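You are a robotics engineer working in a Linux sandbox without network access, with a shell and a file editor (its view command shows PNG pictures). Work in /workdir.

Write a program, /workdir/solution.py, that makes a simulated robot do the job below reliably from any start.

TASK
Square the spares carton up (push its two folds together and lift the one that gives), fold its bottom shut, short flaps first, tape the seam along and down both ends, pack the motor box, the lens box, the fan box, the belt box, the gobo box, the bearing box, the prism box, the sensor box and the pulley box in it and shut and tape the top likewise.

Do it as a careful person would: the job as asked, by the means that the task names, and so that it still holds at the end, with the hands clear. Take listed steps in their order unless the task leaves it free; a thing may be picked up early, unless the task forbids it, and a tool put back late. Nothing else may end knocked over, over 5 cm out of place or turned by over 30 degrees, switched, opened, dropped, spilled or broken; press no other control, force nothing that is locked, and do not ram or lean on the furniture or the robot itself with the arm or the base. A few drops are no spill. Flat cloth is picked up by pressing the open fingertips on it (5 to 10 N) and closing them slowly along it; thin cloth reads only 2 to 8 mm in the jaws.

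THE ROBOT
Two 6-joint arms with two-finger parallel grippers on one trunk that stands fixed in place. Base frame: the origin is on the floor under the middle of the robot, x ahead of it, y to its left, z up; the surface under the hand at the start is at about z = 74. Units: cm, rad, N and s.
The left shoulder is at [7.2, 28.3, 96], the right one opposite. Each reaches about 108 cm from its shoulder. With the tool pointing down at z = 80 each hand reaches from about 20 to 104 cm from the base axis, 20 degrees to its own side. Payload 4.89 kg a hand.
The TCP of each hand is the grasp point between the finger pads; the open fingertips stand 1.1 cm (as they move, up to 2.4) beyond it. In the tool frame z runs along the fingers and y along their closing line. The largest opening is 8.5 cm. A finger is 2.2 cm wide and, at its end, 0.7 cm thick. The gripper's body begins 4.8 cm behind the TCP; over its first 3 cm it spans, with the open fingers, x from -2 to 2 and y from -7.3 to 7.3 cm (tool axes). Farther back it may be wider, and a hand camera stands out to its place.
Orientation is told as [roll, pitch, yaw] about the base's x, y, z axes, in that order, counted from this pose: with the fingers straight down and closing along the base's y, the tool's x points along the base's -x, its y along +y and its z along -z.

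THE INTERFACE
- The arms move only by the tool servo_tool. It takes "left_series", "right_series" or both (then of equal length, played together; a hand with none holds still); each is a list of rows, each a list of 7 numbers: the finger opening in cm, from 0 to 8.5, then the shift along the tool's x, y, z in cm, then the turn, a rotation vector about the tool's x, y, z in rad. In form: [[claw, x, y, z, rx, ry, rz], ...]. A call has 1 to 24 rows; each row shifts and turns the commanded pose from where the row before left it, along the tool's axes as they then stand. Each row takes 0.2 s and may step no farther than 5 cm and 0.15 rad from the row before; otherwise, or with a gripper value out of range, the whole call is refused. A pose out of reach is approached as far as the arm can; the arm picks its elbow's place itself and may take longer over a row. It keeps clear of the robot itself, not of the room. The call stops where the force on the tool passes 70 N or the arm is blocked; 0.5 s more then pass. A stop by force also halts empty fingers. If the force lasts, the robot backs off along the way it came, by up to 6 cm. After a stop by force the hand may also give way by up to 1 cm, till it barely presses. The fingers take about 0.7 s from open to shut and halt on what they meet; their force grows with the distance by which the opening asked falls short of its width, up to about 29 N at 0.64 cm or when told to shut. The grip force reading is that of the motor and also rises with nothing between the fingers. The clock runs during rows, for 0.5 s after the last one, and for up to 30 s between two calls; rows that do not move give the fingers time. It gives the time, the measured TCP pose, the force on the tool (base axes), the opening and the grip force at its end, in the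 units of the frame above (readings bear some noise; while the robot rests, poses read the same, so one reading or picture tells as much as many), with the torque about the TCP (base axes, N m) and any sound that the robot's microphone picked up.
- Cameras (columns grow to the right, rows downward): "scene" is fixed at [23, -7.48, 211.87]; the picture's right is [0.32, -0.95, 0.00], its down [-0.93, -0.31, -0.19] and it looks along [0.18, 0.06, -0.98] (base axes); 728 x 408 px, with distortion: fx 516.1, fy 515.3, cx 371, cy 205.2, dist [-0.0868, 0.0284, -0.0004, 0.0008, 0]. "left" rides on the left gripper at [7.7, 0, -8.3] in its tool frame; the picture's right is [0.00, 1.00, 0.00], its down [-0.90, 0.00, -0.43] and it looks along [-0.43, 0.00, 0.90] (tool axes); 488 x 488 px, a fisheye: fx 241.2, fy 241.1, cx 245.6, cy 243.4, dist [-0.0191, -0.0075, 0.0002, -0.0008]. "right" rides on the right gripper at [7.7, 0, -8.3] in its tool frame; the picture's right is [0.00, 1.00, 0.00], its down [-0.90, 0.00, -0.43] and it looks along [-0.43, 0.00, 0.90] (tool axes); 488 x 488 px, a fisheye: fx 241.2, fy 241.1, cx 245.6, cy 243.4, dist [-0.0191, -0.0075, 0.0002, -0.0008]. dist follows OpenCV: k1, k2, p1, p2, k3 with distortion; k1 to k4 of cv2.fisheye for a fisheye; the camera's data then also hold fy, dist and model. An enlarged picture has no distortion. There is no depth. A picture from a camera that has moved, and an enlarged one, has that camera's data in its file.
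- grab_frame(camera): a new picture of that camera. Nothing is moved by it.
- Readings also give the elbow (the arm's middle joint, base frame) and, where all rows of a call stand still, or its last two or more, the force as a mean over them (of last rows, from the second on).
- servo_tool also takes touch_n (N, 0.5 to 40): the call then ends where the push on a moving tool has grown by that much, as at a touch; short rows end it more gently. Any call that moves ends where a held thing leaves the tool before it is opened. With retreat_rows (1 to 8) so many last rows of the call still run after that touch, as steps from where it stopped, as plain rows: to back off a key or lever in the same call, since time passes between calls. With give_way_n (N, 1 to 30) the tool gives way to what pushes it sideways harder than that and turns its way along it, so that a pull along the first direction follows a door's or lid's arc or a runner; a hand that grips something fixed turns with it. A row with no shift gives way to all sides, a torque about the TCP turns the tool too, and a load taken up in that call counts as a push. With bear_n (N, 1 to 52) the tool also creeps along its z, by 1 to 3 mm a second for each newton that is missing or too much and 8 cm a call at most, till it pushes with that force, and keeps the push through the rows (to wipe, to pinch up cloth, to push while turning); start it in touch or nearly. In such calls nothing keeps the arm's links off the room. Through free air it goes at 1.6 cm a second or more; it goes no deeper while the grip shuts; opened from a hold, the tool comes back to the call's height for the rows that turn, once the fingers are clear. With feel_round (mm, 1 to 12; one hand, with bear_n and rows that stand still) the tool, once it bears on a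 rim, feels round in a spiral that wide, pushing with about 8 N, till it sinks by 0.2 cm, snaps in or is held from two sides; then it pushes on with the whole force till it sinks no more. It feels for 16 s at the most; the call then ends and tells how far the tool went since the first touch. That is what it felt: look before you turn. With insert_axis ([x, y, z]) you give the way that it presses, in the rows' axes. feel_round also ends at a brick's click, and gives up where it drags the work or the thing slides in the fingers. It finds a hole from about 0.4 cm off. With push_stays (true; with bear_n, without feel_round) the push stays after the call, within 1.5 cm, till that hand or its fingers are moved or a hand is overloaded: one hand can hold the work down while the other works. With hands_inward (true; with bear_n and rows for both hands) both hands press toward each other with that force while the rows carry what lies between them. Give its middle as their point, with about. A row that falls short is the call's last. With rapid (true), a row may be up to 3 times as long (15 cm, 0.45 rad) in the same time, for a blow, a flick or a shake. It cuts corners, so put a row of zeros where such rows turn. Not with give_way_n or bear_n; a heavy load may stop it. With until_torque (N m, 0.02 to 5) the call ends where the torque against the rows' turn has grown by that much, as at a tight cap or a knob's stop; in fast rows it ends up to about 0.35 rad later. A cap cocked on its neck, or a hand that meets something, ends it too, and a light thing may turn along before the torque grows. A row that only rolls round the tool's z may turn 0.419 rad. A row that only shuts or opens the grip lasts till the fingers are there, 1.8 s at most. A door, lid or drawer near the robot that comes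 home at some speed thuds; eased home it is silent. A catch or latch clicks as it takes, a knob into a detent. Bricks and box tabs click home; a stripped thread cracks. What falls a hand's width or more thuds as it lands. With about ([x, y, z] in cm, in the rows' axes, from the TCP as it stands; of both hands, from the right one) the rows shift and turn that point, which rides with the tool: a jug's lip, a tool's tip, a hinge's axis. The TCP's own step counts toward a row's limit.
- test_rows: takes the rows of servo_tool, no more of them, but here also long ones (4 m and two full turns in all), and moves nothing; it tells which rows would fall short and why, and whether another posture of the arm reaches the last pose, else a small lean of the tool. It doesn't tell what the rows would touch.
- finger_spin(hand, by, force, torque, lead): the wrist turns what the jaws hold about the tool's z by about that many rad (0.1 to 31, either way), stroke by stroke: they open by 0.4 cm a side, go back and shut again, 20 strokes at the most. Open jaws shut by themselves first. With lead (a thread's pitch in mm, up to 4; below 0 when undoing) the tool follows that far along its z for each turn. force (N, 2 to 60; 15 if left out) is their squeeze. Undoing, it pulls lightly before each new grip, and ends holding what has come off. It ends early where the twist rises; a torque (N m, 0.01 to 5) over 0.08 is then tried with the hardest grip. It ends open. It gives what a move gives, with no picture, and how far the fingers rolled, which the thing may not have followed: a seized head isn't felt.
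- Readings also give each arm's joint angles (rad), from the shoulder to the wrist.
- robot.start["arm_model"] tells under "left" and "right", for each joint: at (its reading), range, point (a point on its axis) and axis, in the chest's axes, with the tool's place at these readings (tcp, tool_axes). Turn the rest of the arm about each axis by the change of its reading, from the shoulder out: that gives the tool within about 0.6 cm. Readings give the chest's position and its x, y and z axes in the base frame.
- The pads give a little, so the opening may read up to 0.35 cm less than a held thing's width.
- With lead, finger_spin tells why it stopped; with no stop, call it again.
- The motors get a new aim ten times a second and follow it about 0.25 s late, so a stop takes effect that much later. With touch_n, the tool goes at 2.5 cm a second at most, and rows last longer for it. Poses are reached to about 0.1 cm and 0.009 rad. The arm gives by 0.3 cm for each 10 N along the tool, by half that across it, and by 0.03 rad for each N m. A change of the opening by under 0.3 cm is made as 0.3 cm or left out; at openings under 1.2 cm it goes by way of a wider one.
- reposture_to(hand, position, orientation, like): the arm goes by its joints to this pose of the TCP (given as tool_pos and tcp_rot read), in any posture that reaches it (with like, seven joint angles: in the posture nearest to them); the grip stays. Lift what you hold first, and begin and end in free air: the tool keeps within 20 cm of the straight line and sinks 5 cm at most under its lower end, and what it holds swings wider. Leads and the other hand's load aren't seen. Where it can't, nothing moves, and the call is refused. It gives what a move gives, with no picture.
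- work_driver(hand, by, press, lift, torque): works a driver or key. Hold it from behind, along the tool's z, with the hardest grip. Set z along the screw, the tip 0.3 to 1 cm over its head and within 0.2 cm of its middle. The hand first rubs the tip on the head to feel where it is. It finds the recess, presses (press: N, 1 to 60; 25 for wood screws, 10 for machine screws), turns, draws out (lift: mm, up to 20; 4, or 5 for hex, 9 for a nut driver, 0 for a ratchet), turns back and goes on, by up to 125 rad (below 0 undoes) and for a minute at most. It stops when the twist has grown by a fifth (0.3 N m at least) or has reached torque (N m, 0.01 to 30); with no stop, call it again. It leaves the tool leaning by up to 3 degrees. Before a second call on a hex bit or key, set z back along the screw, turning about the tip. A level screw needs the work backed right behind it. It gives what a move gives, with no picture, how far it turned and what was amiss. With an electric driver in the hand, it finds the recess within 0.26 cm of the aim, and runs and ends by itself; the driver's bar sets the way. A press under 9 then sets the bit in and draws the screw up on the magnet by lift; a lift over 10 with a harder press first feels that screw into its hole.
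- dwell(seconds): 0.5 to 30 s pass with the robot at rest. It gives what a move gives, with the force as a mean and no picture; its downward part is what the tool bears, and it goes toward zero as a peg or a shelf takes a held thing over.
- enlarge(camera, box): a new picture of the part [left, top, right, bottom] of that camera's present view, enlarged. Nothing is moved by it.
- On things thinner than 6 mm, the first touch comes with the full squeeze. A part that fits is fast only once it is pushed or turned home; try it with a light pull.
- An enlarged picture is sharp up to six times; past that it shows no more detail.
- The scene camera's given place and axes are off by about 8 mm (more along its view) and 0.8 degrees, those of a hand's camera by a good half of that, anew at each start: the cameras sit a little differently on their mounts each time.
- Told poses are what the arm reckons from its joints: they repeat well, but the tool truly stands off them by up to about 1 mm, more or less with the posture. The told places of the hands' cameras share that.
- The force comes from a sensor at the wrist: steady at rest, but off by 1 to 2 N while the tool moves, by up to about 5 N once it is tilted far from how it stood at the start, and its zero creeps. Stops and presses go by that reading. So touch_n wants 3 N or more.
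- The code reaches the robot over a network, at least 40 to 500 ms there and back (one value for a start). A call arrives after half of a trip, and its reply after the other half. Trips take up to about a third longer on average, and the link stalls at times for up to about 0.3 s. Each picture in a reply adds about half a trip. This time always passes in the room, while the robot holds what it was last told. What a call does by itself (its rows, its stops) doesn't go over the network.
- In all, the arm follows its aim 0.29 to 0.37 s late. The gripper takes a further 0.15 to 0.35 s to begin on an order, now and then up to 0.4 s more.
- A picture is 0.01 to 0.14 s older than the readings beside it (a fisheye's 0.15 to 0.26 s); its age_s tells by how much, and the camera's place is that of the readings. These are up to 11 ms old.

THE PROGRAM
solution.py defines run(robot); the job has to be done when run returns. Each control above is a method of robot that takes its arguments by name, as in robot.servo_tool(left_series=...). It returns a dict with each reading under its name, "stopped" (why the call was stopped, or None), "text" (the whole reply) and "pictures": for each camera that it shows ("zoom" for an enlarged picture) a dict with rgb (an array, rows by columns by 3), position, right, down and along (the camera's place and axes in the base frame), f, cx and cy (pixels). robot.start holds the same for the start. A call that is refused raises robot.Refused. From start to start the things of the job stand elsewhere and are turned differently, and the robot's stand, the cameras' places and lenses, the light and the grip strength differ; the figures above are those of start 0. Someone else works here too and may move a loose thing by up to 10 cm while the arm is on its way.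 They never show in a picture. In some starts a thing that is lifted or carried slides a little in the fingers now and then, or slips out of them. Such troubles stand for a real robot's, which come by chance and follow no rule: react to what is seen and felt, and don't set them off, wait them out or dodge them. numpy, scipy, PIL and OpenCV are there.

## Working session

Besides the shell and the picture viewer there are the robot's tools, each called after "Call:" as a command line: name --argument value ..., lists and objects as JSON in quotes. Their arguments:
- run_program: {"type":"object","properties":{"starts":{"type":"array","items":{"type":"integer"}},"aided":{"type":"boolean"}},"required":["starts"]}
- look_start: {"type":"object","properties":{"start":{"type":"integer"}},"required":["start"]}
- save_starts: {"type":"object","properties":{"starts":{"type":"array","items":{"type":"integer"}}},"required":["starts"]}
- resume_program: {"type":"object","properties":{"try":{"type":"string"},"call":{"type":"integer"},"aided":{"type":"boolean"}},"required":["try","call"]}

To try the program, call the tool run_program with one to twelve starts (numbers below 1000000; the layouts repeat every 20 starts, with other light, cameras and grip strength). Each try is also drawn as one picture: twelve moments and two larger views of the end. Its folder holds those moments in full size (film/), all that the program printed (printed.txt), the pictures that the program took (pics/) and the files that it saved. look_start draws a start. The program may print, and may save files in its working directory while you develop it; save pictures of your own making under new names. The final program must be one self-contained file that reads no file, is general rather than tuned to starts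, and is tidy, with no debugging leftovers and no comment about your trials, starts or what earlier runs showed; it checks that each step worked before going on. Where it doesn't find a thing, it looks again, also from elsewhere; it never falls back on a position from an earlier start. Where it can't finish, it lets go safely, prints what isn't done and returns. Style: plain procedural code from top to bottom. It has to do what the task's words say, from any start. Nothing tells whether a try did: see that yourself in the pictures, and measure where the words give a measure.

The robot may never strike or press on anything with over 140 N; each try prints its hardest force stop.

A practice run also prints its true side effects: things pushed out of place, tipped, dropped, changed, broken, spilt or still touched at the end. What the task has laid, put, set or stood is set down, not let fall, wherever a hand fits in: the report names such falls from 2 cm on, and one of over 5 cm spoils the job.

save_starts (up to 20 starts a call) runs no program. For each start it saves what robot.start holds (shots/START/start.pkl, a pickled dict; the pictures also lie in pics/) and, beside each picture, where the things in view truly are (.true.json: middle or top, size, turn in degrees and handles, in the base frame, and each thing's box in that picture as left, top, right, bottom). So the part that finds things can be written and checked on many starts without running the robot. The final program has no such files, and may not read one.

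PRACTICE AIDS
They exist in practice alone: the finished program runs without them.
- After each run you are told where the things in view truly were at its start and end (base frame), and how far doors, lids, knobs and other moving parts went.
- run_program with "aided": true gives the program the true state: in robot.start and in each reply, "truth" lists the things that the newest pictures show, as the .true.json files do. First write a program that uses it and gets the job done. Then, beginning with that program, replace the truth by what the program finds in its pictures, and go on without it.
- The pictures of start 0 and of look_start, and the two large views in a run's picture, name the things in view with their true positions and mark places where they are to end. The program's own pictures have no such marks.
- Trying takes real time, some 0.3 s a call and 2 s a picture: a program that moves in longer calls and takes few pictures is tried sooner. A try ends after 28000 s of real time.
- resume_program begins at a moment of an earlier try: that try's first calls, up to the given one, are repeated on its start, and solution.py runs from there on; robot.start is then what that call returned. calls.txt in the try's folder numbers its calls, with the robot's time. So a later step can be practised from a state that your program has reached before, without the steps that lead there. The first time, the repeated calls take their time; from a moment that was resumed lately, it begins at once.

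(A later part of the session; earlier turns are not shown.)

```bash
cd /workdir/dev; cat p4.py
```

```text
# ---------------------------------------------------------------- folding the flaps

def on_carton(s, w, z):
    """A point along the seam, across it and over the shut flaps' surface."""
    along, across = axes(S['carton'][2])
    return above(S['carton'], S['top'] + z) + along * s + across * w


def on_flap(out, deg, radius, aside, R, opening):
    """The hand's pose that has a fingertip on the outside of the flap facing `out`, folded by an angle."""
    along = axes(S['carton'][2])[0]
    if abs(out @ along) > 0.5:
        hinge = on_carton(0, aside, -0.68) + out * (LENGTH + CARD) / 2
    else:
        hinge = on_carton(aside, 0, -0.25) + out * (WIDTH + CARD) / 2
    c, s = np.cos(np.radians(deg)), np.sin(np.radians(deg))
    normal = out * c + UP * s
    thickness = np.abs(normal @ R[:, :2]) @ (1.1, 0.35 if opening else 0.7)
    tip = hinge + (UP * c - out * s) * radius + normal * (CARD / 2 + thickness)
    return tip - R[:, 2] * tip_reach(opening) - out * (opening / 2 + 0.35) * bool(opening), R, opening


def press(hand, newtons):
    """Lowers a hand till it bears on the flaps with that force; returns how high its fingertips are over them."""
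    for _ in range(5):
        missing = newtons - force(hand)[2]
        if abs(missing) < 3 or gap(hand) > S['opening'][hand] + 0.6:
            break
        move(**{hand: shifted(hand, -UP * np.clip(missing / 30, -0.6, 0.6))}, step=0.4)
    p, R = pose(hand)
    return (p + R[:, 2] * tip_reach(gap(hand)) - on_carton(0, 0, 0))[2] - 1.1 * abs(R[2, 0])


def holding_down(s, w, z):
    """The left hand's pose with a fingertip on each long flap."""
    return on_carton(s, w, z + tip_reach(7)), down(S['carton'][2]), 7.0


def lifted(way, by):
    return (way[0] + UP * by, *way[1:])


def fold_short_flaps():
    """Folds both short flaps at once and leaves the left hand's open fingers on them; tells whether it feels them."""
    yaw = S['carton'][2]
    along = axes(yaw)[0]

    def left(deg):
        return on_flap(-along, deg, np.interp(deg, [45, 90], [5.5, 6.57]), 2.3, down(yaw - 90), 8.5)

    def right(deg):
        return on_flap(along, deg, np.interp(deg, [45, 80], [5.5, 3.6]), 2.3, leaning(along, 45), 0)

    go(left=lifted(left(-20), 8), right=lifted(right(-20), 8))
    if move(left=left(-20), right=right(-20), step=2):
        return False
    idle = force('left')[2]
    stopped = move(left=[left(a) for a in (0, 15, 30, 45, 55, 60, 66, 78, 94)],
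                   right=[right(a) for a in (0, 15, 30, 45, 55, 70, 85, 94, 94)], step=0.8)
    go(right=shifted('right', along * 4 + UP * 4), step=2.5)
    return not stopped and force('left')[2] - idle > 1.5


def fold_long_flaps():
    """Folds the long flaps and leaves the left hand holding both; tells whether they lie flat."""
    yaw = S['carton'][2]
    along, across = axes(yaw)
    angles = (-5, 5, 15, 25, 35, 45, 60, 75, 90)

    def near(deg):
        radius = np.interp(deg, [-5, 45, 90], [7.3, 6.5, 5.2])
        return on_flap(-across, deg, radius, 4, leaning(axes(yaw - 30)[0], 45), 0)

    def far(deg):
        radius = np.interp(deg, [-5, 45, 90], [6.8, 6.0, 3.82])
        return on_flap(across, deg, radius, -7, down(yaw), 7.0)

    go(right=[(on_carton(15, -9, 9), leaning(along, 45), 0), lifted(near(-20), 3), near(-20)], step=2.5)
    move(right=[near(a) for a in angles], step=0.8)
    heights = [press('right', 22)]
    go(left=[shifted('left', UP * 10), lifted(far(-20), 5), far(-20)], step=2.5)
    move(left=[far(a) for a in angles], step=0.8)
    heights.append(press('left', 26))
    go(right=shifted('right', along * 5 + UP * 10))
    return max(heights) < 0.8


# ---------------------------------------------------------------- taping

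END = OUTER[0] / 2                       # the end walls' place along the seam
HANDLE = vec(-4.5, -1.6, 2.6)            # where the jaws take the gun
ROLLER = vec(14.15, -5.05, 2.9)
NOSE = vec(18.8, -3.38, 0.08)            # from the TCP to the roller while the gun hangs in the jaws
SMALL_SLIDE, FULL_SLIDE = 4.0, 11.0      # how far the gun may slide in the jaws, and how far before it leaves them
CARRYING = (-0.92, 0.55, 0, 1.48, 0.46, 0.78, -0.35)   # the right arm's posture at the gun's place
TAPING = (-0.51, 0.12, 0, 2.14, 0.69, -0.45, 0.26)     # and at the carton


def gun_pose(roller, yaw, pitch, rolled=90, slid=0.0, tipped=0.0):
    """The right hand's pose for the roller's place, with the gun's nose pitched down by an angle."""
    R = rot(UP, yaw) @ rot((0, 1, 0), pitch) @ rot((1, 0, 0), rolled)
    return roller - R @ (NOSE + (slid, 0, 0)), R @ rot((0, 1, 0), -tipped) @ DOWN


def gun_at(s, z, pitch):
    return gun_pose(on_carton(s, 0, z), S['carton'][2], pitch, 90, *S['slide'])


def has_gun():
    return abs(gap('right') - 2.1) < 0.4


def see_slide():
    """Measures how far the gun has slid in the jaws since it was gripped and, if enough of it shows, tipped.

    Its weight can only tip the handle's end toward the camera."""
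    if not has_gun():
        return
    handle = handle_in_jaws()
    if handle is None:
        S['slide'] = FULL_SLIDE, 0
        return
    (back, up), (first_back, first_up) = handle, S['handle']
    level, radius = np.median(first_up), np.maximum(np.hypot(back, up), 2.5)
    tipped = np.degrees(np.median(np.arctan2(up, back) - np.arcsin(np.clip(level / radius, -1, 1))))
    slid = np.hypot(first_back[0], first_up[0]) - radius[0]
    if slid > -3:
        S['slide'] = slid, max(tipped, 0) if slid < SMALL_SLIDE and abs(tipped) < 35 else S['slide'][1]


def rearing(at):
    """The poses that rear the gun up from where it lies while its nose stays on the table."""
    roller, poses = placed([ROLLER], at)[0], []
    for t in np.linspace(0, 1, 13):
        level = np.cos(np.radians(55 * t)) * np.cos(np.radians(90 * t))
        height = ROLLER[2] * level + 1.2 * np.sqrt(1 - level ** 2) - 0.3
        poses.append(gun_pose(above(roller, height), at[2] * (1 - t) - 8 * t, 55 * t, 90 * t, *S['slide']))
    return poses


def gun_stations():
    """The gun's poses on either side of the wrist's turn, by the arm's postures there."""
    height = 12 + max(S['slide'][0], 0)
    return {CARRYING: gun_pose(above(vec(58, -56), height), -8, 70),
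            TAPING: gun_pose(above(on_carton(15, 0, 0), height), S['carton'][2], 105)}


def turn_wrist(start, end):
    """Takes the gun from one station to the other by the joints, which turns the wrist over."""
    go(right=gun_stations()[start])
    p, R = gun_stations()[end]
    angles = Rotation.from_matrix(R @ DOWN).as_euler('xyz')
    for _ in range(8):
        try:
            call('reposture_to', hand='right', position=p.tolist(), orientation=angles.tolist(), like=list(end))
        except S['robot'].Refused:
            continue
        S['aim']['right'] = pose('right')
        if np.linalg.norm(pose('right')[0] - p) < 1:
            see_slide()
            return
    raise Trouble('the right arm could not turn its wrist over')


def on_handle(at):
    return placed([HANDLE], at)[0], down(at[2])


def grip_gun(at):
    """Shuts the jaws on the handle of the gun as it lies; tells whether they have it."""
    if not move(right=[lifted(on_handle(at), 16) + (6,), lifted(on_handle(at), 5)]):
        if not move(right=on_handle(at), step=0.5, touch_n=6):
            grip('right', 0)
    return has_gun()


def in_place(at):
    return np.linalg.norm((at - S['gun']) / (2.2, 2.2, 14)) < 1


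def take_gun():
    """Takes the gun by its handle and rears it up; tells whether the hand has it firmly."""
    for attempt in range(4):
        at = look_at_gun(S['gun'])
        if at is None:
            break
        if attempt == 0 and not in_place(at):
            S['gun'] = at
        if grip_gun(at):
            S.update(handle=handle_in_jaws(), slide=(0, 0))
            if S['handle'] and not move(right=rearing(at)[1:], turn=0.08):
                go(right=[shifted('right', UP * 4), gun_stations()[CARRYING]])
                see_slide()
                if has_gun() and S['slide'][0] < SMALL_SLIDE:
                    return True
                if has_gun():
                    put_gun_back()
        grip('right', 6)
    return False


def release_gun():
    grip('right', 5.5)
    move(right=shifted('right', -S['aim']['right'][1][:, 2] * 7), step=1.5)


def put_gun_back():
    """Lays the gun down as it lay."""
    poses = [lifted(way, 0.7) for way in rearing(S['gun'])[::-1]]
    if not move(right=lifted(poses[0], 6)):
        move(right=poses, step=1.5, turn=0.08)
        move(right=shifted('right', -UP * 1.2), step=0.1, touch_n=4)
    release_gun()


def lay_hanging_gun(start, end, lean):
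    """Lands the hanging gun on its nose, draws the handle back and down and at last leans it over."""
    along, across = axes(S['gun'][2])

    def hand(up):
        sideways, backward = np.interp(up, [0.1, 0.6], [lean, 0]), np.interp(up, [0.6, 1], [0, -20])
        return rot(along, sideways) @ rot(across, backward) @ down(S['gun'][2])

    move(right=(above(start, 32), hand(1)), step=2)
    move(right=(above(start, 24), hand(1)), step=0.25, touch_n=3)
    span = pose('right')[0] - end
    if gap('right') > 1.7:
        move(right=[(end + span * up ** vec(1.7, 1.7, 1), hand(up)) for up in np.linspace(1, 0, 11)],
             step=1.0, turn=0.08, touch_n=40)


def carry_gun_home(middle, yaw, pitch, rolled):
    """Lifts the fallen gun by its handle's end and lays it down in its place, rolled toward its right side."""
    p = middle + rot(UP, yaw) @ rot((0, 1, 0), pitch) @ vec(-2.4, 0, 0) + UP * 1.6
    lean, aside, height = {0: (0, -1.6, 4.8), 90: (-45, -1.6, 6.5), 180: (80, 3, 8.8), -90: (45, 1.9, 7.6)}[rolled]
    start, end = placed([(10.5, aside, 48 if p[1] > S['carton'][1] - 15 else 36), (-12.5, aside, height)], S['gun'])
    bearing = np.degrees(np.arctan2(*(p - SHOULDERS['right'])[1::-1]))
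    yaw = bearing + np.clip(wrap(yaw - bearing), -170, 170)
    near = SHOULDERS['right'] + (p - SHOULDERS['right']) * min(82 / np.linalg.norm((p - SHOULDERS['right'])[:2]), 1)
    if move(right=[(above(near, 32), down(yaw * t), 6) for t in (0, 0.5, 1)] + [(p + UP * 12, down(yaw))]):
        return
    move(right=(p, down(yaw)), step=0.5, touch_n=6)
    grip('right', 0)
    if 1.7 < gap('right') < 3.9:
        for t in (0, 0.5, 1):
            move(right=(start + (1 - t) * (near - start) * (1, 1, 0), down(yaw + (S['gun'][2] - yaw) * t)),
                 step=2, turn=0.1)
        lay_hanging_gun(start, end, lean)
    release_gun()


def fetch_gun():
    """Checks that the gun lies in its place; if not, slides it there, or searches the table and carries it there."""
    for _ in range(7):
        at = look_at_gun(S['gun'], 16, 60)
        if at is None:
            pictures = tour(SEARCH, {'left': vec(44, 6), 'right': vec(58, -46)})
            found = find_fallen_gun([prepared(p, h) for h in HANDS for p in pictures[h]])
            if found is None:
                break
            stand_by('left')
            carry_gun_home(*found)
        elif in_place(at):
            return
        else:
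            if grip_gun(at):
                move(right=lifted(on_handle(S['gun']), 0.2), step=1.0, turn=0.08)
            release_gun()
    print('The tape gun slipped and is not back in its place.')


def give(pitch):
    """How far the gun gives in the jaws for each newton, in the seam's plane: more across its handle."""
    c, s = np.cos(np.radians(pitch)), np.sin(np.radians(pitch))
    return 0.025 * np.outer((-c, s), (-c, s)) + 0.13 * np.outer((s, c), (s, c))


def roll(points, normal, newtons):
    """Rolls through (s, z, pitch) points of a face of the carton and returns the last push.

    The push is kept up as far as it does not pry the jaws open."""
    normal = vec(*normal)
    for s, z, pitch in points:
        sag = give(pitch) @ normal
        move(right=gun_at(*vec(s, z) + normal * S['face'] - newtons * sag, pitch), step=1.0, turn=0.08)
        if not has_gun():
            raise Trouble('the tape gun slipped out of the jaws')
        felt = force('right') - S['idle']
        push = vec(felt @ axes(S['carton'][2])[0], felt[2]) @ normal
        S['face'] += np.clip(0.7 * (push - newtons) * (sag @ normal), -0.25 * (gap('right') < 2.34), 0.4)
    return push


def land(s, z, pitch, normal, newtons):
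    """Feels the roller onto a face of the carton."""
    for settle in (see_slide, rest):
        if S['slide'][0] == FULL_SLIDE:
            raise Trouble('the tape gun slid too far in the jaws')
        move(right=gun_at(*vec(s, z) + 2.8 * vec(*normal), pitch), step=1.0, turn=0.08)
        settle()
    S['idle'] = force('right')
    for S['face'] in np.arange(2.1, -1.5, -0.3):
        if roll([(s, z, pitch)], normal, newtons) > 0.6 * newtons:
            return
    raise Trouble('the roller did not meet the carton')


def tape_right_end():
    """Presses the tape onto the right end wall till it is heard to take, and leads it up over the edge."""
    if force('left')[2] < 10:
        press('left', 16)
    S['heard'] = ''
    land(END, -4.5, 125, (1, 0), 6.5)
    for z in (-4.5, -4.5, -4.0, -4.3, -3.6, -3.9):
        if 'rip' not in S['heard']:
            roll([(END, z, 132)], (1, 0), 7)
    heights = (-4.8, -4.4, *np.linspace(-3.9, 0.6, 8))
    roll([(END, z, np.interp(z, [-3.5, -1.5], [125, 110])) for z in heights], (1, 0), 5.5)
    go(right=[gun_at(11.7, 1.9, 105), gun_at(10.8, 2.2, 75)], step=1, turn=0.08)
    land(10.6, 0, 70, (0, 1), 7)
    roll([(s, 0, 70) for s in (10.4, 10, 9, 8)], (0, 1), 9)


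def tape_along():
    """Rolls along the seam while the left hand changes over to the taped end.

    A carton that stands on its open flaps leans under that hand and springs back as it lets go."""
    go(left=[holding_down(-7, 0, 7), holding_down(-7, 18, 11)])
    S['carton'] = S['carton'] - axes(S['carton'][2])[1] * 0.08 * (S['top'] - BOTH_ENDS_SHUT)
    roll([(s, 0, 66) for s in (6.5, 4.5, 2, -0.5, -3, -5.5, -8, -9.5)], (0, 1), 9)
    roll([(-10, 0, pitch) for pitch in (50, 30)], (0, 1), 5)
    go(left=[holding_down(6, 16, 11), holding_down(6, 0, 7)])
    go(left=holding_down(6, 0, 1), step=2)
    move(left=holding_down(6, 0, -0.4), step=0.5)
    press('left', 28)
    roll([(s, 0, 30) for s in (-11, -11.8)], (0, 1), 5)


def tape_left_end():
    """Rolls down the left end wall while tape is heard paying out, and tips the blade in till it snaps."""
    move(right=[gun_at(-13.1, 0.8, 30), gun_at(-13.4, 0.5, 5)], step=0.6)
    land(-END, -1, 5, (-1, 0), 5)
    rips = []
    for depth in np.arange(1.3, 5.7, 0.35):
        S['heard'] = ''
        roll([(-END, -depth, np.interp(depth, [3, 6], [5, 15]))], (-1, 0), 5)
        if 'rip' in S['heard'] and depth > 1.5:
            rips.append(depth)
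        if rips and rips[-1] > max(rips[0] + 1.3, 3.6):
            break
    for pitch in (25, 35, 44, 48, 52, 56, 60):
        S['heard'] = ''
        roll([(-END, -depth - 0.15, pitch)], (-1, 0), 4)
        if pitch > 40 and 'snap' in S['heard']:
            break
    go(right=gun_at(-14.5, -depth, 44), step=1.5)


def tape_seam():
    """Tapes up the right end, along the seam and down the left end, and takes the gun away clear of the flaps."""
    along, across = axes(S['carton'][2])
    turn_wrist(CARRYING, TAPING)
    try:
        tape_right_end()
        tape_along()
        tape_left_end()
    except Trouble as why:
        print('The taping was broken off because %s.' % why)
    go(left=[shifted('left', UP * 7), shifted('left', UP * 11 + across * 16), holding_down(-7, 22, 11)])
    see_slide()
    p, R = S['aim']['right']
    s = (p + R @ DOWN @ (NOSE + (S['slide'][0], 0, 0)) - on_carton(0, 0, 0)) @ along
    go(right=[shifted('right', along * np.sign(s) * 1.5),
              gun_at(s + np.sign(s) * 1.5, FLAP + 1.5, np.interp(s, [-16, 15], [60, 90]))], step=2.5)
    go(right=[gun_at(15, FLAP + 1.5, 90), gun_stations()[TAPING]])
    see_slide()
    turn_wrist(TAPING, CARRYING)


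def is_taped(leg):
    """Whether orange tape shows all along the seam and that far down both ends."""
    move(left=viewpoint(on_carton(-END, 0, -4), -75, 55, 24), right=viewpoint(on_carton(END, 0, -4), 95, 55, 24))
    spots = [(s, 0) for s in range(-10, 11, 2)] + [(s, -z) for s in (-END, END) for z in np.linspace(1, leg, 5)]
    points = np.array([[on_carton(s, w, z) for w in (-1.3, 0, 1.3, -5, 5)] for s, z in spots])
    contrast = []
    for hand, hidden_end in zip(HANDS, (END, -END)):
        v = view(hand)
        orange = tones(sample(v['smooth'], project(v, points))) @ (1, -1)
        visible = [s != hidden_end for s, _ in spots]
        contrast.append((np.median(orange[:, :3], axis=1) - orange[:, 3:].mean(1)) * visible)
    raise_hands(32)
    return np.max(contrast, axis=0).min() > 0.12


def seal(stance, top):
    """Shuts and tapes the upper end of the standing carton, whose flaps will lie at that height."""
    S['top'] = top
    shut = block(*OUTER, 0, top)
    for _ in range(3):
        stand_carton(stance)
        if fold_short_flaps():
            break
        look_at_carton([stance[0]])
    else:
        raise Trouble('the short flaps could not be folded')
    for leg in (5, 5, 3.6, 3.6):
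        if fold_long_flaps():
            look_at_carton([shut], ('right',))
            if take_gun():
                tape_seam()
            if has_gun():
                put_gun_back()
            fetch_gun()
        look_at_carton([shut])
        if is_taped(leg):
            return
    raise Trouble('the seam could not be shut and taped')
```

```bash
cd /workdir/dev; cat p5.py; cat mk.sh; cat ends.py tapes.py
```

```text
# ---------------------------------------------------------------- packing

# The carton's stances: its corners, and the height and sideways offset of its walls' middle.
SQUARED = (lying(70), 7.7, 0)
BOTTOM_UP = (block(*OUTER, 0, TUBE), 12.35, 0)
BOTTOM_SHUT = (block(*OUTER, 0, ONE_END_SHUT), 12.35, 0)
ON_ITS_SIDE = (block(OUTER[0], ONE_END_SHUT, 0, OUTER[1]), 7.85, 3.6)
UPRIGHT = (block(*OUTER, 0, ONE_END_SHUT), 5.15, 0)

# The hand fits in only over the seam, so the boxes go in three stacks there.
PLACES, LEANS = (-5.1, 0.4, 5.9), (-26, -7, 10)
FLOORS, CEILINGS = (0.9, 0.35, 0.9), (9.3, 9.7, 9.3)
PLAN = (0, 1, 2, 2, 0, 1, 2, 0, 1)


def next_stack(levels):
    """The stack for the next box: as planned, unless the rest would then not fit."""
    done = len(S['packed'])
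    heights = vec(*[size[2] for size, _ in BOXES.values()])[done:]
    choices = np.indices([3] * len(heights)).reshape(len(heights), -1).T
    tops = levels + ((choices[..., None] == range(3)) * heights[:, None]).sum(1)
    return choices[(30 * np.maximum(tops - CEILINGS, 0).sum(1) + (choices != PLAN[done:]).sum(1)).argmin(), 0]


def watch_carton():
    """Looks with the right hand whether the open carton still stands where it did, and else finds it anew."""
    lookout = viewpoint(above(S['bench'], 9), 80, 45, 55)
    move(right=lookout)
    at, score = fit_block([view('right')], UPRIGHT[0], S['carton'], 12, 30)
    if score < 0.4 or np.linalg.norm((at - S['carton'])[:2]) > 0.8:
        look_at_carton([UPRIGHT[0]])
        move(right=lookout)


def tip_flat(name, carton):
    """Tips a box that stands on a narrow side onto its broad one."""
    at, size = S['boxes'][name]
    held = pick(name, 30, [way for way in grasps(name, carton, 30) if way[1] == size[0]])
    if held:
        move(left=holding(above(at, 4.6), held[0], -30, held[1]))
        lower(above(at, 1), held[0], -30, held[1])
        let_go(held[1])


def put_in(name, levels):
    """Tries to set a box on one of the stacks; tells whether it is in the carton."""
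    carton = (S['carton'], *OUTER)
    if not locate(name, under(*carton)):
        return S['let fall'] == name
    at, size = S['boxes'][name]
    if distance_to(above(at, 0), *carton) < 12:
        local = own_frame(above(at, 0), S['carton'])[:2]
        x, y = np.clip(local, -vec(*OUTER) / 2, vec(*OUTER) / 2) - local
        close_by = distance_to(above(MAP_MIDDLE, 0) + MAP, *carton) < 10
        move_box(name, close_by, carton, 30, S['carton'][2] + np.degrees(np.arctan2(y, x)))
        return False
    if size != BOXES[name][0]:
        tip_flat(name, carton)
        return False
    k = next_stack(levels)
    held = pick(name, LEANS[k], grasps(name, carton, LEANS[k]))
    if not held:
        return False
    yaw, width = held

    def over_stack(height):
        return above(S['carton'], height) + axes(S['carton'][2])[0] * PLACES[k], S['carton'][2], LEANS[k], width

    raise_hands(22.5, ['left'])
    if gap('left') > width - 1:
        S['let fall'] = name
        move(left=holding(*over_stack(20)))
        watch_carton()
        move(left=holding(*over_stack(19)))
    if gap('left') < width - 1:
        return False
    levels[k] = lower(*over_stack(levels[k]), FLOORS[k])
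    if gap('left') < width - 1 or levels[k] + size[2] < CEILINGS[k] + 0.3:
        levels[k] += size[2]
        let_go(width)
        return True
    go(left=[holding(*over_stack(20))] + [holding(above(at, z), yaw, LEANS[k], width) for z in (20, 4)])
    lower(above(at, 0), yaw, LEANS[k], width)
    let_go(width)
    return False


def pack():
    levels = vec(*FLOORS)
    S['let fall'] = None
    watch_carton()
    for name in BOXES:
        if not any(put_in(name, levels) for _ in range(9)):
            raise Trouble('the %s box could not be packed' % name)
        S['packed'].append(name)
        S['boxes'].pop(name, None)


# ---------------------------------------------------------------- the job

def shut_bottom():
    stand_carton(SQUARED, BOTTOM_UP)
    seal(BOTTOM_UP, ONE_END_SHUT)


def turn_upright():
    stand_carton(BOTTOM_SHUT, ON_ITS_SIDE, UPRIGHT)


def shut_top():
    look_at_carton([UPRIGHT[0]])
    seal(UPRIGHT, BOTH_ENDS_SHUT)


STEPS = (('finding the things', survey), ('making room', make_room), ('squaring the carton up', square_up),
         ('shutting and taping the bottom', shut_bottom), ('turning the carton upright', turn_upright),
         ('packing the boxes', pack), ('shutting and taping the top', shut_top))


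def let_go_safely():
    """Sets down what the hands hold and takes them clear."""
    for hand in HANDS:
        if S['opening'][hand] == 0 and gap(hand) > 1.5:
            move(**{hand: shifted(hand, -UP * 40)}, step=0.4, touch_n=4)
            grip(hand, min(gap(hand) + 2, 8.5))
            move(**{hand: shifted(hand, -S['aim'][hand][1][:, 2] * 7)}, step=1.5)
        move(**{hand: shifted(hand, UP * max(S['table'] + 30 - pose(hand)[0][2], 0))}, step=2)


def run(robot):
    S.update(robot=robot, reading=robot.start, heard='', moved=False, table=74.0, mount={}, tone={})
    S.update(aim={h: pose(h) for h in HANDS}, opening={h: 8.5 for h in HANDS}, packed=[], missed=[])
    for i, (_, step) in enumerate(STEPS):
        try:
            step()
        except (Trouble, robot.Refused) as why:
            print('Stopped because %s. Not done: %s.' % (why, ', '.join(name for name, _ in STEPS[i:])))
            let_go_safely()
            return
    print('The carton is packed, and taped at the bottom and the top.')
#!/bin/bash
cd /workdir/dev; cat "$@" > ../solution.py; python3 -m py_compile ../solution.py
import sys,glob
from PIL import Image, ImageDraw
ds=sorted(glob.glob('/workdir/runs/%s_start*'%sys.argv[1]))
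ims=[]
for d in ds:
    f=sorted(glob.glob(d+'/film/*.png'))[-1]
    im=Image.open(f).convert('RGB'); ImageDraw.Draw(im).text((4,4),d.split('_')[-1],fill=(255,255,0)); ims.append(im)
print(ims[0].size)
w,h=ims[0].size; s=480/w; w,h=480,int(h*s); c=3
W=Image.new('RGB',(w*c,h*((len(ims)+c-1)//c)))
for k,i in enumerate(ims): W.paste(i.resize((w,h),Image.LANCZOS),((k%c)*w,(k//c)*h))
W.save('/tmp/m.png')
# montage of the is_taped views (last for the bottom, last for the top) of each try in a run
import sys,glob,json,os,numpy as np
from PIL import Image, ImageDraw
rows=[]
for d in sorted(glob.glob('/workdir/runs/%s_start*'%sys.argv[1])):
    fs=sorted(glob.glob(d+'/pics/*_left.png'),key=lambda f:int(os.path.basename(f).split('_')[0])); pairs=[]
    for f in fs:
        n=int(os.path.basename(f).split('_')[0]); g=d+'/pics/%03d_right.png'%(n+1)
        j=json.load(open(f[:-4]+'.json'))
        if os.path.exists(g) and n>60 and j['position'][2]<103 and j['along'][2]>-0.8 and j['along'][1]<-0.2: pairs.append((f,g,j['position'][2]))
    lo=min(p[2] for p in pairs); bottom=[p for p in pairs if p[2]>lo+4]; top=[p for p in pairs if p[2]<=lo+4]
    print(d[-8:],[os.path.basename(p[0])[:4] for p in bottom],[os.path.basename(p[0])[:4] for p in top])
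    rows.append((d[-3:],bottom[-1][:2]+top[-1][:2]))
w,h=200,200; W=Image.new('RGB',(w*8,h*((len(rows)+1)//2)))
for k,(n,fs) in enumerate(rows):
    for i,f in enumerate(fs):
        im=Image.open(f).convert('RGB').crop((130,20,400,290)).resize((w,h),Image.LANCZOS).point(lambda v:int(255*(v/255)**0.75)); ImageDraw.Draw(im).text((3,3),n+' '+('bottom L','bottom R','top L','top R')[i],fill=(255,255,0)); W.paste(im,(((k%2)*4+i)*w,(k//2)*h))
W.save('/tmp/m.png')
```

```bash
cd /workdir/dev; mkdir -p bak113; cp p?.py bak113/; ./mk.sh p1.py p2.py p3.py p4.py p5.py; awk 'length>120' ../solution.py; wc -l ../solution.py; grep -n "truth\|open(\|pickle" ../solution.py
```

```text
1640 ../solution.py
```

Call:
run_program --starts '[500,501,502,503,504,505,506,507,508,509,510,511]'

```text
start 500: the program ran to its end; ended at 1525 s after 750 calls; force stops 0; side effects: none; picture: runs/114_start500/film.png
truly, at the start (base frame, cm): spares carton middle [46.0, -9.5, 74.2], turned -90.0 degrees; motor box middle [63.1, 11.8, 75.8], turned 100.0 degrees; spares carton inside top [41.8, -9.5, 81.8], turned -90.0 degrees; lens box middle [52.2, 30.8, 75.6], turned 163.0 degrees; fan box middle [35.6, 8.6, 75.2], turned 57.0 degrees; belt box middle [70.4, 11.7, 75.1], turned 138.0 degrees; gobo box middle [49.8, 12.4, 75.0], turned -85.0 degrees; bearing box middle [64.1, -5.2, 75.4], turned -148.0 degrees; prism box middle [38.6, 20.4, 75.5], turned 104.0 degrees; sensor box middle [62.1, 26.1, 75.0], turned 176.0 degrees; pulley box middle [48.8, 21.8, 75.3], turned -110.0 degrees; spares carton back top flap middle [54.6, -24.5, 75.1], turned to 0.0 degrees (shut 90.0, open 0.0); spares carton front top flap middle [54.6, -9.5, 74.2], turned to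 0.0 degrees (shut 90.0, open 0.0); spares carton back wall middle [46.0, -24.5, 75.1], turned to 178.0 degrees (shut 90.0, open 0.0); spares carton left top flap middle [54.2, -6.0, 74.8], turned to 0.0 degrees (shut 90.0, open 0.0); carton leaflet middle [88.9, -15.0, 87.3], turned -90.0 degrees
truly, at the end (base frame, cm): spares carton middle [56.6, -10.8, 79.0], turned -56.0 degrees; spares carton right top flap middle [54.4, -21.4, 83.4], turned to 90.0 degrees (shut 90.0, open 0.0); spares carton left top flap middle [46.3, -9.0, 83.4], turned to 90.0 degrees (shut 90.0, open 0.0); spares carton left wall middle [44.1, -5.9, 79.0], turned to 88.7 degrees (shut 90.0, open 0.0); spares carton right wall middle [56.5, -24.5, 79.0], turned to 88.7 degrees (shut 90.0, open 0.0); spares carton back top flap middle [47.2, -17.5, 83.8], turned to 90.3 degrees (shut 90.0, open 0.0); spares carton front top flap middle [53.4, -12.9, 83.8], turned to 90.3 degrees (shut 90.0, open 0.0); red tape gun middle [49.7, -46.7, 76.9], turned 6.0 degrees; spares carton back wall middle [44.0, -19.6, 79.0], turned to 91.3 degrees (shut 90.0, open 0.0); carton leaflet middle [88.9, -15.0, 87.3], turned -90.0 degrees
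truly, parts that move: spares carton back top flap turns from 90 (shut) to 0 (open) degrees: 0 at the start, 0 to 90.4 on the way, 90.3 at the end; spares carton front top flap turns from 90 (shut) to 0 (open) degrees: 0 at the start, 0 to 90.3 on the way, 90.3 at the end; spares carton back wall turns from 90 (shut) to 0 (open) degrees: 178 at the start, 70.6 to 178 on the way, 91.3 at the end; spares carton left top flap turns from 90 (shut) to 0 (open) degrees: 0 at the start, 0 to 91.1 on the way, 90 at the end; spares carton left wall turns from 90 (shut) to 0 (open) degrees: 2 at the start, 2 to 109.4 on the way, 88.7 at the end; spares carton left bottom flap turns from 90 (shut) to 0 (open) degrees: 0 at the start, 0 to 92.1 on the way, 89.7 at the end; spares carton right top flap turns from 90 (shut) to 0 (open) degrees: -0 at the start, -0 to 90.8 on the way, 90 at the end; spares carton right wall turns from 90 (shut) to 0 (open) degrees: 2 at the start, 2 to 90.5 on the way, 88.7 at the end
The carton is packed, and taped at the bottom and the top.

start 501: the program ran to its end; ended at 1269 s after 770 calls; force stops 0; side effects: none; picture: runs/114_start501/film.png
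truly, at the start (base frame, cm): spares carton middle [33.5, -19.1, 74.2], turned -72.0 degrees; motor box middle [63.7, 5.4, 75.8], turned 55.0 degrees; spares carton inside top [29.5, -20.4, 81.8], turned -72.0 degrees; lens box middle [42.8, 3.0, 75.6], turned -18.0 degrees; fan box middle [60.6, 13.6, 75.2], turned 136.0 degrees; belt box middle [36.9, 10.7, 75.1], turned 36.0 degrees; gobo box middle [57.6, -7.7, 75.0], turned -5.0 degrees; bearing box middle [49.2, 9.8, 75.4], turned -174.0 degrees; prism box middle [49.7, 19.6, 75.5], turned 31.0 degrees; sensor box middle [52.4, -19.4, 75.0], turned 177.0 degrees; pulley box middle [47.1, -4.0, 75.3], turned -54.0 degrees; carton leaflet middle [78.9, -30.7, 87.3], turned -84.0 degrees; spares carton back top flap middle [46.4, -30.7, 75.1], turned to 0.0 degrees (shut 90.0, open 0.0); spares carton back wall middle [38.2, -33.4, 75.1], turned to 178.0 degrees (shut 90.0, open 0.0); red tape gun middle [44.4, -62.5, 76.9], turned -15.0 degrees; spares carton left top flap middle [40.3, -13.2, 74.8], turned to 0.0 degrees (shut 90.0, open 0.0)
truly, at the end (base frame, cm): spares carton middle [56.4, -10.5, 79.0], turned -55.0 degrees; spares carton right top flap middle [54.3, -21.2, 83.4], turned to 90.0 degrees (shut 90.0, open 0.0); spares carton left top flap middle [46.1, -8.9, 83.4], turned to 90.0 degrees (shut 90.0, open 0.0); spares carton right wall middle [56.6, -24.3, 79.0], turned to 88.2 degrees (shut 90.0, open 0.0); spares carton left wall middle [43.9, -5.9, 79.0], turned to 88.2 degrees (shut 90.0, open 0.0); spares carton back top flap middle [47.2, -17.4, 83.8], turned to 90.3 degrees (shut 90.0, open 0.0); spares carton front top flap middle [53.3, -12.7, 83.8], turned to 90.3 degrees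 (shut 90.0, open 0.0); carton leaflet middle [78.9, -30.7, 87.3], turned -84.0 degrees; spares carton back wall middle [44.1, -19.6, 79.0], turned to 91.8 degrees (shut 90.0, open 0.0); red tape gun middle [44.2, -62.4, 76.9], turned -15.0 degrees
truly, parts that move: spares carton back top flap turns from 90 (shut) to 0 (open) degrees: 0 at the start, 0 to 90.4 on the way, 90.3 at the end; spares carton back wall turns from 90 (shut) to 0 (open) degrees: 178 at the start, 69.8 to 178 on the way, 91.8 at the end; spares carton left top flap turns from 90 (shut) to 0 (open) degrees: 0 at the start, 0 to 91.5 on the way, 90 at the end; spares carton back bottom flap turns from 90 (shut) to 0 (open) degrees: 0 at the start, -0.2 to 90.3 on the way, 90 at the end; spares carton front top flap turns from 90 (shut) to 0 (open) degrees: 0 at the start, 0 to 90.3 on the way, 90.3 at the end; spares carton left wall turns from 90 (shut) to 0 (open) degrees: 2 at the start, 2 to 110.2 on the way, 88.2 at the end; spares carton right top flap turns from 90 (shut) to 0 (open) degrees: -0 at the start, -0 to 90.7 on the way, 90 at the end; spares carton right wall turns from 90 (shut) to 0 (open) degrees: 2 at the start, 2 to 89.4 on the way, 88.2 at the end
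The carton is packed, and taped at the bottom and the top.

start 502: the program ran to its end; ended at 1353 s after 732 calls; force stops 0; side effects: none; picture: runs/114_start502/film.png
truly, at the start (base frame, cm): spares carton middle [52.3, -21.5, 74.2], turned -83.0 degrees; motor box middle [70.0, 3.0, 75.8], turned 0.0 degrees; spares carton inside top [48.1, -22.0, 81.8], turned -83.0 degrees; lens box middle [78.8, 9.7, 75.6], turned 93.0 degrees; fan box middle [46.1, 18.0, 75.2], turned -71.0 degrees; belt box middle [55.7, 12.4, 75.1], turned 49.0 degrees; gobo box middle [62.3, 25.5, 75.0], turned 76.0 degrees; bearing box middle [80.1, -0.8, 75.4], turned -131.0 degrees; prism box middle [54.9, 22.0, 75.5], turned 81.0 degrees; sensor box middle [41.7, -2.6, 75.0], turned -108.0 degrees; pulley box middle [51.1, 0.7, 75.3], turned -124.0 degrees; spares carton back wall middle [54.1, -36.4, 75.1], turned to 178.0 degrees (shut 90.0, open 0.0); spares carton left wall middle [51.9, -18.0, 74.8], turned to 2.0 degrees (shut 90.0, open 0.0); spares carton back bottom flap middle [45.5, -37.4, 75.1], turned to 0.0 degrees (shut 90.0, open 0.0); spares carton back top flap middle [62.7, -35.4, 75.1], turned to 0.0 degrees (shut 90.0, open 0.0); spares carton front bottom flap middle [43.7, -22.6, 74.2], turned to 0.0 degrees (shut 90.0, open 0.0)
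truly, at the end (base frame, cm): spares carton middle [56.5, -10.4, 79.0], turned -56.0 degrees; spares carton right top flap middle [54.3, -21.1, 83.4], turned to 90.0 degrees (shut 90.0, open 0.0); spares carton left top flap middle [46.2, -8.7, 83.4], turned to 90.0 degrees (shut 90.0, open 0.0); spares carton right wall middle [56.5, -24.2, 79.0], turned to 87.8 degrees (shut 90.0, open 0.0); spares carton left wall middle [44.0, -5.7, 79.0], turned to 87.8 degrees (shut 90.0, open 0.0); spares carton back top flap middle [47.2, -17.3, 83.8], turned to 90.3 degrees (shut 90.0, open 0.0); spares carton front top flap middle [53.3, -12.5, 83.8], turned to 90.3 degrees (shut 90.0, open 0.0); spares carton back wall middle [44.1, -19.5, 79.0], turned to 92.2 degrees (shut 90.0, open 0.0); red tape gun middle [56.1, -57.0, 76.9], turned 20.0 degrees; carton leaflet middle [94.8, -29.4, 87.3], turned -92.0 degrees
truly, parts that move: spares carton back wall turns from 90 (shut) to 0 (open) degrees: 178 at the start, 70.2 to 178 on the way, 92.2 at the end; spares carton left wall turns from 90 (shut) to 0 (open) degrees: 2 at the start, 2 to 109.8 on the way, 87.8 at the end; spares carton back bottom flap turns from 90 (shut) to 0 (open) degrees: 0 at the start, -0.1 to 90.3 on the way, 90 at the end; spares carton back top flap turns from 90 (shut) to 0 (open) degrees: 0 at the start, 0 to 90.4 on the way, 90.3 at the end; spares carton front bottom flap turns from 90 (shut) to 0 (open) degrees: 0 at the start, 0 to 90.4 on the way, 90 at the end; spares carton left top flap turns from 90 (shut) to 0 (open) degrees: 0 at the start, 0 to 91.3 on the way, 90 at the end; spares carton front top flap turns from 90 (shut) to 0 (open) degrees: 0 at the start, 0 to 90.3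 on the way, 90.3 at the end; spares carton left bottom flap turns from 90 (shut) to 0 (open) degrees: 0 at the start, 0 to 92.5 on the way, 89.7 at the end
The carton is packed, and taped at the bottom and the top.

start 503: the program ran to its end; ended at 1459 s after 862 calls; force stops 0; side effects: none; picture: runs/114_start503/film.png
truly, at the start (base frame, cm): spares carton middle [50.0, -22.2, 74.2], turned -72.0 degrees; motor box middle [56.9, 13.8, 75.8], turned -168.0 degrees; spares carton inside top [46.0, -23.6, 81.8], turned -72.0 degrees; lens box middle [43.0, 15.8, 75.6], turned 17.0 degrees; fan box middle [67.1, -15.1, 75.2], turned 47.0 degrees; belt box middle [71.0, -6.6, 75.1], turned -129.0 degrees; gobo box middle [41.1, 5.8, 75.0], turned 103.0 degrees; bearing box middle [55.0, -3.4, 75.4], turned 86.0 degrees; prism box middle [65.4, 8.4, 75.5], turned 27.0 degrees; sensor box middle [41.5, -2.2, 75.0], turned -95.0 degrees; pulley box middle [49.7, 8.3, 75.3], turned 84.0 degrees; red tape gun middle [56.6, -55.0, 76.9], turned 7.0 degrees; spares carton back wall middle [54.8, -36.4, 75.1], turned to 178.0 degrees (shut 90.0, open 0.0); spares carton back top flap middle [62.9, -33.7, 75.1], turned to 0.0 degrees (shut 90.0, open 0.0); spares carton back bottom flap middle [46.6, -39.2, 75.1], turned to 0.0 degrees (shut 90.0, open 0.0); spares carton front top flap middle [58.2, -19.5, 74.2], turned to 0.0 degrees (shut 90.0, open 0.0)
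truly, at the end (base frame, cm): spares carton middle [56.4, -10.5, 79.0], turned -56.0 degrees; spares carton right top flap middle [54.2, -21.2, 83.4], turned to 90.0 degrees (shut 90.0, open 0.0); spares carton left top flap middle [46.1, -8.9, 83.4], turned to 90.0 degrees (shut 90.0, open 0.0); spares carton right wall middle [56.5, -24.3, 79.0], turned to 88.2 degrees (shut 90.0, open 0.0); spares carton left wall middle [43.9, -5.8, 79.0], turned to 88.2 degrees (shut 90.0, open 0.0); spares carton back top flap middle [47.1, -17.4, 83.8], turned to 90.3 degrees (shut 90.0, open 0.0); spares carton front top flap middle [53.3, -12.7, 83.8], turned to 90.3 degrees (shut 90.0, open 0.0); spares carton back wall middle [44.0, -19.5, 79.0], turned to 91.8 degrees (shut 90.0, open 0.0); red tape gun middle [56.3, -54.7, 76.9], turned 7.0 degrees; carton leaflet middle [94.3, -23.0, 87.3], turned -87.0 degrees
truly, parts that move: spares carton back wall turns from 90 (shut) to 0 (open) degrees: 178 at the start, 70.7 to 178 on the way, 91.8 at the end; spares carton back top flap turns from 90 (shut) to 0 (open) degrees: 0 at the start, 0 to 90.4 on the way, 90.3 at the end; spares carton back bottom flap turns from 90 (shut) to 0 (open) degrees: 0 at the start, 0 to 90.3 on the way, 90 at the end; spares carton front top flap turns from 90 (shut) to 0 (open) degrees: 0 at the start, -0.1 to 90.3 on the way, 90.3 at the end; spares carton left top flap turns from 90 (shut) to 0 (open) degrees: 0 at the start, 0 to 91.5 on the way, 90 at the end; spares carton left wall turns from 90 (shut) to 0 (open) degrees: 2 at the start, 2 to 109.3 on the way, 88.2 at the end; spares carton left bottom flap turns from 90 (shut) to 0 (open) degrees: 0 at the start, 0 to 92.3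 on the way, 89.7 at the end; spares carton front bottom flap turns from 90 (shut) to 0 (open) degrees: 0 at the start, 0 to 90.4 on the way, 90 at the end
The carton is packed, and taped at the bottom and the top.

start 504: the program ran to its end; ended at 1347 s after 733 calls; force stops 0; side effects: none; picture: runs/114_start504/film.png
truly, at the start (base frame, cm): spares carton middle [47.3, -12.9, 74.2], turned -54.0 degrees; motor box middle [64.8, 5.4, 75.8], turned 167.0 degrees; spares carton inside top [44.0, -15.4, 81.8], turned -54.0 degrees; lens box middle [59.9, 19.5, 75.6], turned 146.0 degrees; fan box middle [78.7, 20.0, 75.2], turned 9.0 degrees; belt box middle [69.6, -3.3, 75.1], turned -30.0 degrees; gobo box middle [55.3, 6.9, 75.0], turned -56.0 degrees; bearing box middle [54.5, 35.9, 75.4], turned -169.0 degrees; prism box middle [37.5, 11.8, 75.5], turned 49.0 degrees; sensor box middle [68.3, 22.5, 75.0], turned 178.0 degrees; pulley box middle [44.0, 19.6, 75.3], turned 67.0 degrees; spares carton back wall middle [56.2, -25.0, 75.1], turned to 178.0 degrees (shut 90.0, open 0.0); spares carton back top flap middle [63.2, -19.8, 75.1], turned to 0.0 degrees (shut 90.0, open 0.0); spares carton left wall middle [45.3, -10.1, 74.8], turned to 2.0 degrees (shut 90.0, open 0.0); spares carton front top flap middle [54.3, -7.8, 74.2], turned to 0.0 degrees (shut 90.0, open 0.0); spares carton left top flap middle [51.9, -5.2, 74.8], turned to 0.0 degrees (shut 90.0, open 0.0)
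truly, at the end (base frame, cm): spares carton middle [56.4, -10.6, 79.0], turned -56.0 degrees; spares carton left top flap middle [46.2, -9.0, 83.4], turned to 90.0 degrees (shut 90.0, open 0.0); spares carton right top flap middle [54.2, -21.4, 83.4], turned to 90.0 degrees (shut 90.0, open 0.0); spares carton left wall middle [43.9, -6.0, 79.0], turned to 87.4 degrees (shut 90.0, open 0.0); spares carton right wall middle [56.4, -24.5, 79.0], turned to 87.4 degrees (shut 90.0, open 0.0); spares carton back top flap middle [47.2, -17.6, 83.8], turned to 90.3 degrees (shut 90.0, open 0.0); spares carton front top flap middle [53.2, -12.8, 83.8], turned to 90.3 degrees (shut 90.0, open 0.0); red tape gun middle [62.2, -42.6, 76.9], turned -11.0 degrees; spares carton back wall middle [44.0, -19.8, 79.0], turned to 92.6 degrees (shut 90.0, open 0.0)
truly, parts that move: spares carton back wall turns from 90 (shut) to 0 (open) degrees: 178 at the start, 69.4 to 178 on the way, 92.6 at the end; spares carton back top flap turns from 90 (shut) to 0 (open) degrees: 0 at the start, 0 to 90.4 on the way, 90.3 at the end; spares carton left wall turns from 90 (shut) to 0 (open) degrees: 2 at the start, 2 to 110.6 on the way, 87.4 at the end; spares carton front top flap turns from 90 (shut) to 0 (open) degrees: 0 at the start, 0 to 90.3 on the way, 90.3 at the end; spares carton left top flap turns from 90 (shut) to 0 (open) degrees: 0 at the start, 0 to 91.3 on the way, 90 at the end; spares carton back bottom flap turns from 90 (shut) to 0 (open) degrees: 0 at the start, -0.5 to 90.3 on the way, 90 at the end; spares carton left bottom flap turns from 90 (shut) to 0 (open) degrees: 0 at the start, 0 to 92.5 on the way, 89.7 at the end; spares carton right wall turns from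 90 (shut) to 0 (open) degrees: 2 at the start, 2 to 90.5 on the way, 87.4 at the end
The carton is packed, and taped at the bottom and the top.

start 505: the program ran to its end; ended at 1360 s after 771 calls; force stops 0; side effects: none; picture: runs/114_start505/film.png
truly, at the start (base frame, cm): motor box middle [59.2, 10.5, 75.8], turned 4.0 degrees; spares carton inside top [44.8, -35.6, 81.8], turned 9.0 degrees; lens box middle [49.5, 6.8, 75.6], turned -4.0 degrees; fan box middle [66.0, -7.9, 75.2], turned -18.0 degrees; belt box middle [53.0, -8.9, 75.1], turned -25.0 degrees; gobo box middle [71.1, 2.8, 75.0], turned -24.0 degrees; bearing box middle [67.1, 13.3, 75.4], turned -52.0 degrees; prism box middle [41.0, 10.9, 75.5], turned 15.0 degrees; sensor box middle [43.2, -7.3, 75.0], turned -155.0 degrees; pulley box middle [48.8, 17.4, 75.3], turned -62.0 degrees; spares carton left bottom flap middle [42.0, -40.2, 74.8], turned to 0.0 degrees (shut 90.0, open 0.0); spares carton front bottom flap middle [45.5, -40.0, 74.2], turned to 0.0 degrees (shut 90.0, open 0.0); spares carton back bottom flap middle [60.4, -37.6, 75.1], turned to 0.0 degrees (shut 90.0, open 0.0); spares carton left wall middle [40.7, -32.0, 74.8], turned to 2.0 degrees (shut 90.0, open 0.0); spares carton back wall middle [59.0, -29.1, 75.1], turned to 178.0 degrees (shut 90.0, open 0.0); spares carton left top flap middle [39.4, -23.9, 74.8], turned to 0.0 degrees (shut 90.0, open 0.0)
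truly, at the end (base frame, cm): spares carton middle [56.4, -10.7, 79.0], turned -56.0 degrees; spares carton right top flap middle [54.2, -21.5, 83.4], turned to 90.0 degrees (shut 90.0, open 0.0); spares carton left top flap middle [46.2, -9.1, 83.4], turned to 90.0 degrees (shut 90.0, open 0.0); spares carton right wall middle [56.5, -24.5, 79.0], turned to 87.4 degrees (shut 90.0, open 0.0); spares carton left wall middle [43.9, -6.0, 79.0], turned to 87.4 degrees (shut 90.0, open 0.0); spares carton back top flap middle [47.2, -17.7, 83.8], turned to 90.3 degrees (shut 90.0, open 0.0); spares carton front top flap middle [53.2, -12.8, 83.8], turned to 90.3 degrees (shut 90.0, open 0.0); spares carton back wall middle [44.1, -19.9, 79.0], turned to 92.6 degrees (shut 90.0, open 0.0); carton leaflet middle [87.5, -31.2, 87.3], turned -82.0 degrees; red tape gun middle [52.8, -66.6, 76.9], turned -2.0 degrees
truly, parts that move: spares carton left bottom flap turns from 90 (shut) to 0 (open) degrees: 0 at the start, 0 to 92.4 on the way, 89.7 at the end; spares carton front bottom flap turns from 90 (shut) to 0 (open) degrees: 0 at the start, 0 to 90.4 on the way, 90 at the end; spares carton back bottom flap turns from 90 (shut) to 0 (open) degrees: 0 at the start, 0 to 90.3 on the way, 90 at the end; spares carton left wall turns from 90 (shut) to 0 (open) degrees: 2 at the start, 2 to 109.4 on the way, 87.4 at the end; spares carton back wall turns from 90 (shut) to 0 (open) degrees: 178 at the start, 70.6 to 178 on the way, 92.6 at the end; spares carton left top flap turns from 90 (shut) to 0 (open) degrees: 0 at the start, 0 to 90.9 on the way, 90 at the end; spares carton back top flap turns from 90 (shut) to 0 (open) degrees: 0 at the start, 0 to 90.4 on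 the way, 90.3 at the end; spares carton right top flap turns from 90 (shut) to 0 (open) degrees: -0 at the start, -0 to 90.4 on the way, 90 at the end
The carton is packed, and taped at the bottom and the top.

start 506: the program ran to its end; ended at 1492 s after 774 calls; force stops 0; side effects: none; picture: runs/114_start506/film.png
truly, at the start (base frame, cm): spares carton middle [53.3, -23.9, 74.2], turned -100.0 degrees; motor box middle [69.0, 19.9, 75.8], turned 62.0 degrees; spares carton inside top [49.1, -23.1, 81.8], turned -100.0 degrees; lens box middle [71.2, -7.0, 75.6], turned -11.0 degrees; fan box middle [37.2, 12.9, 75.2], turned -106.0 degrees; belt box middle [47.3, -5.0, 75.1], turned -113.0 degrees; gobo box middle [42.8, 5.1, 75.0], turned -110.0 degrees; bearing box middle [51.2, 11.5, 75.4], turned -1.0 degrees; prism box middle [73.2, 5.0, 75.5], turned -143.0 degrees; sensor box middle [62.7, 9.2, 75.0], turned -107.0 degrees; pulley box middle [55.3, -6.6, 75.3], turned -88.0 degrees; spares carton back wall middle [50.6, -38.6, 75.1], turned to 178.0 degrees (shut 90.0, open 0.0); spares carton back bottom flap middle [42.1, -37.1, 75.1], turned to 0.0 degrees (shut 90.0, open 0.0); spares carton back top flap middle [59.1, -40.2, 75.1], turned to 0.0 degrees (shut 90.0, open 0.0); spares carton front bottom flap middle [44.8, -22.3, 74.2], turned to 0.0 degrees (shut 90.0, open 0.0); spares carton front top flap middle [61.8, -25.4, 74.2], turned to 0.0 degrees (shut 90.0, open 0.0)
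truly, at the end (base frame, cm): spares carton middle [56.5, -10.7, 79.0], turned -56.0 degrees; spares carton right top flap middle [54.3, -21.4, 83.4], turned to 90.0 degrees (shut 90.0, open 0.0); spares carton left top flap middle [46.3, -9.0, 83.4], turned to 90.0 degrees (shut 90.0, open 0.0); spares carton right wall middle [56.6, -24.5, 79.0], turned to 88.3 degrees (shut 90.0, open 0.0); spares carton left wall middle [44.0, -6.0, 79.0], turned to 88.3 degrees (shut 90.0, open 0.0); spares carton back top flap middle [47.2, -17.6, 83.8], turned to 90.3 degrees (shut 90.0, open 0.0); spares carton front top flap middle [53.4, -12.9, 83.8], turned to 90.3 degrees (shut 90.0, open 0.0); spares carton back wall middle [44.1, -19.7, 79.0], turned to 91.7 degrees (shut 90.0, open 0.0); carton leaflet middle [89.1, -31.6, 87.3], turned -85.0 degrees; red tape gun middle [63.5, -65.8, 76.9], turned 17.0 degrees
truly, parts that move: spares carton back wall turns from 90 (shut) to 0 (open) degrees: 178 at the start, 69.4 to 178 on the way, 91.7 at the end; spares carton back bottom flap turns from 90 (shut) to 0 (open) degrees: 0 at the start, 0 to 90.3 on the way, 90 at the end; spares carton back top flap turns from 90 (shut) to 0 (open) degrees: 0 at the start, 0 to 90.4 on the way, 90.3 at the end; spares carton front bottom flap turns from 90 (shut) to 0 (open) degrees: 0 at the start, 0 to 90.4 on the way, 90 at the end; spares carton front top flap turns from 90 (shut) to 0 (open) degrees: 0 at the start, 0 to 90.3 on the way, 90.3 at the end; spares carton left wall turns from 90 (shut) to 0 (open) degrees: 2 at the start, 2 to 110.6 on the way, 88.3 at the end; spares carton left bottom flap turns from 90 (shut) to 0 (open) degrees: 0 at the start, 0 to 92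 on the way, 89.7 at the end; spares carton left top flap turns from 90 (shut) to 0 (open) degrees: 0 at the start, 0 to 91.8 on the way, 90 at the end
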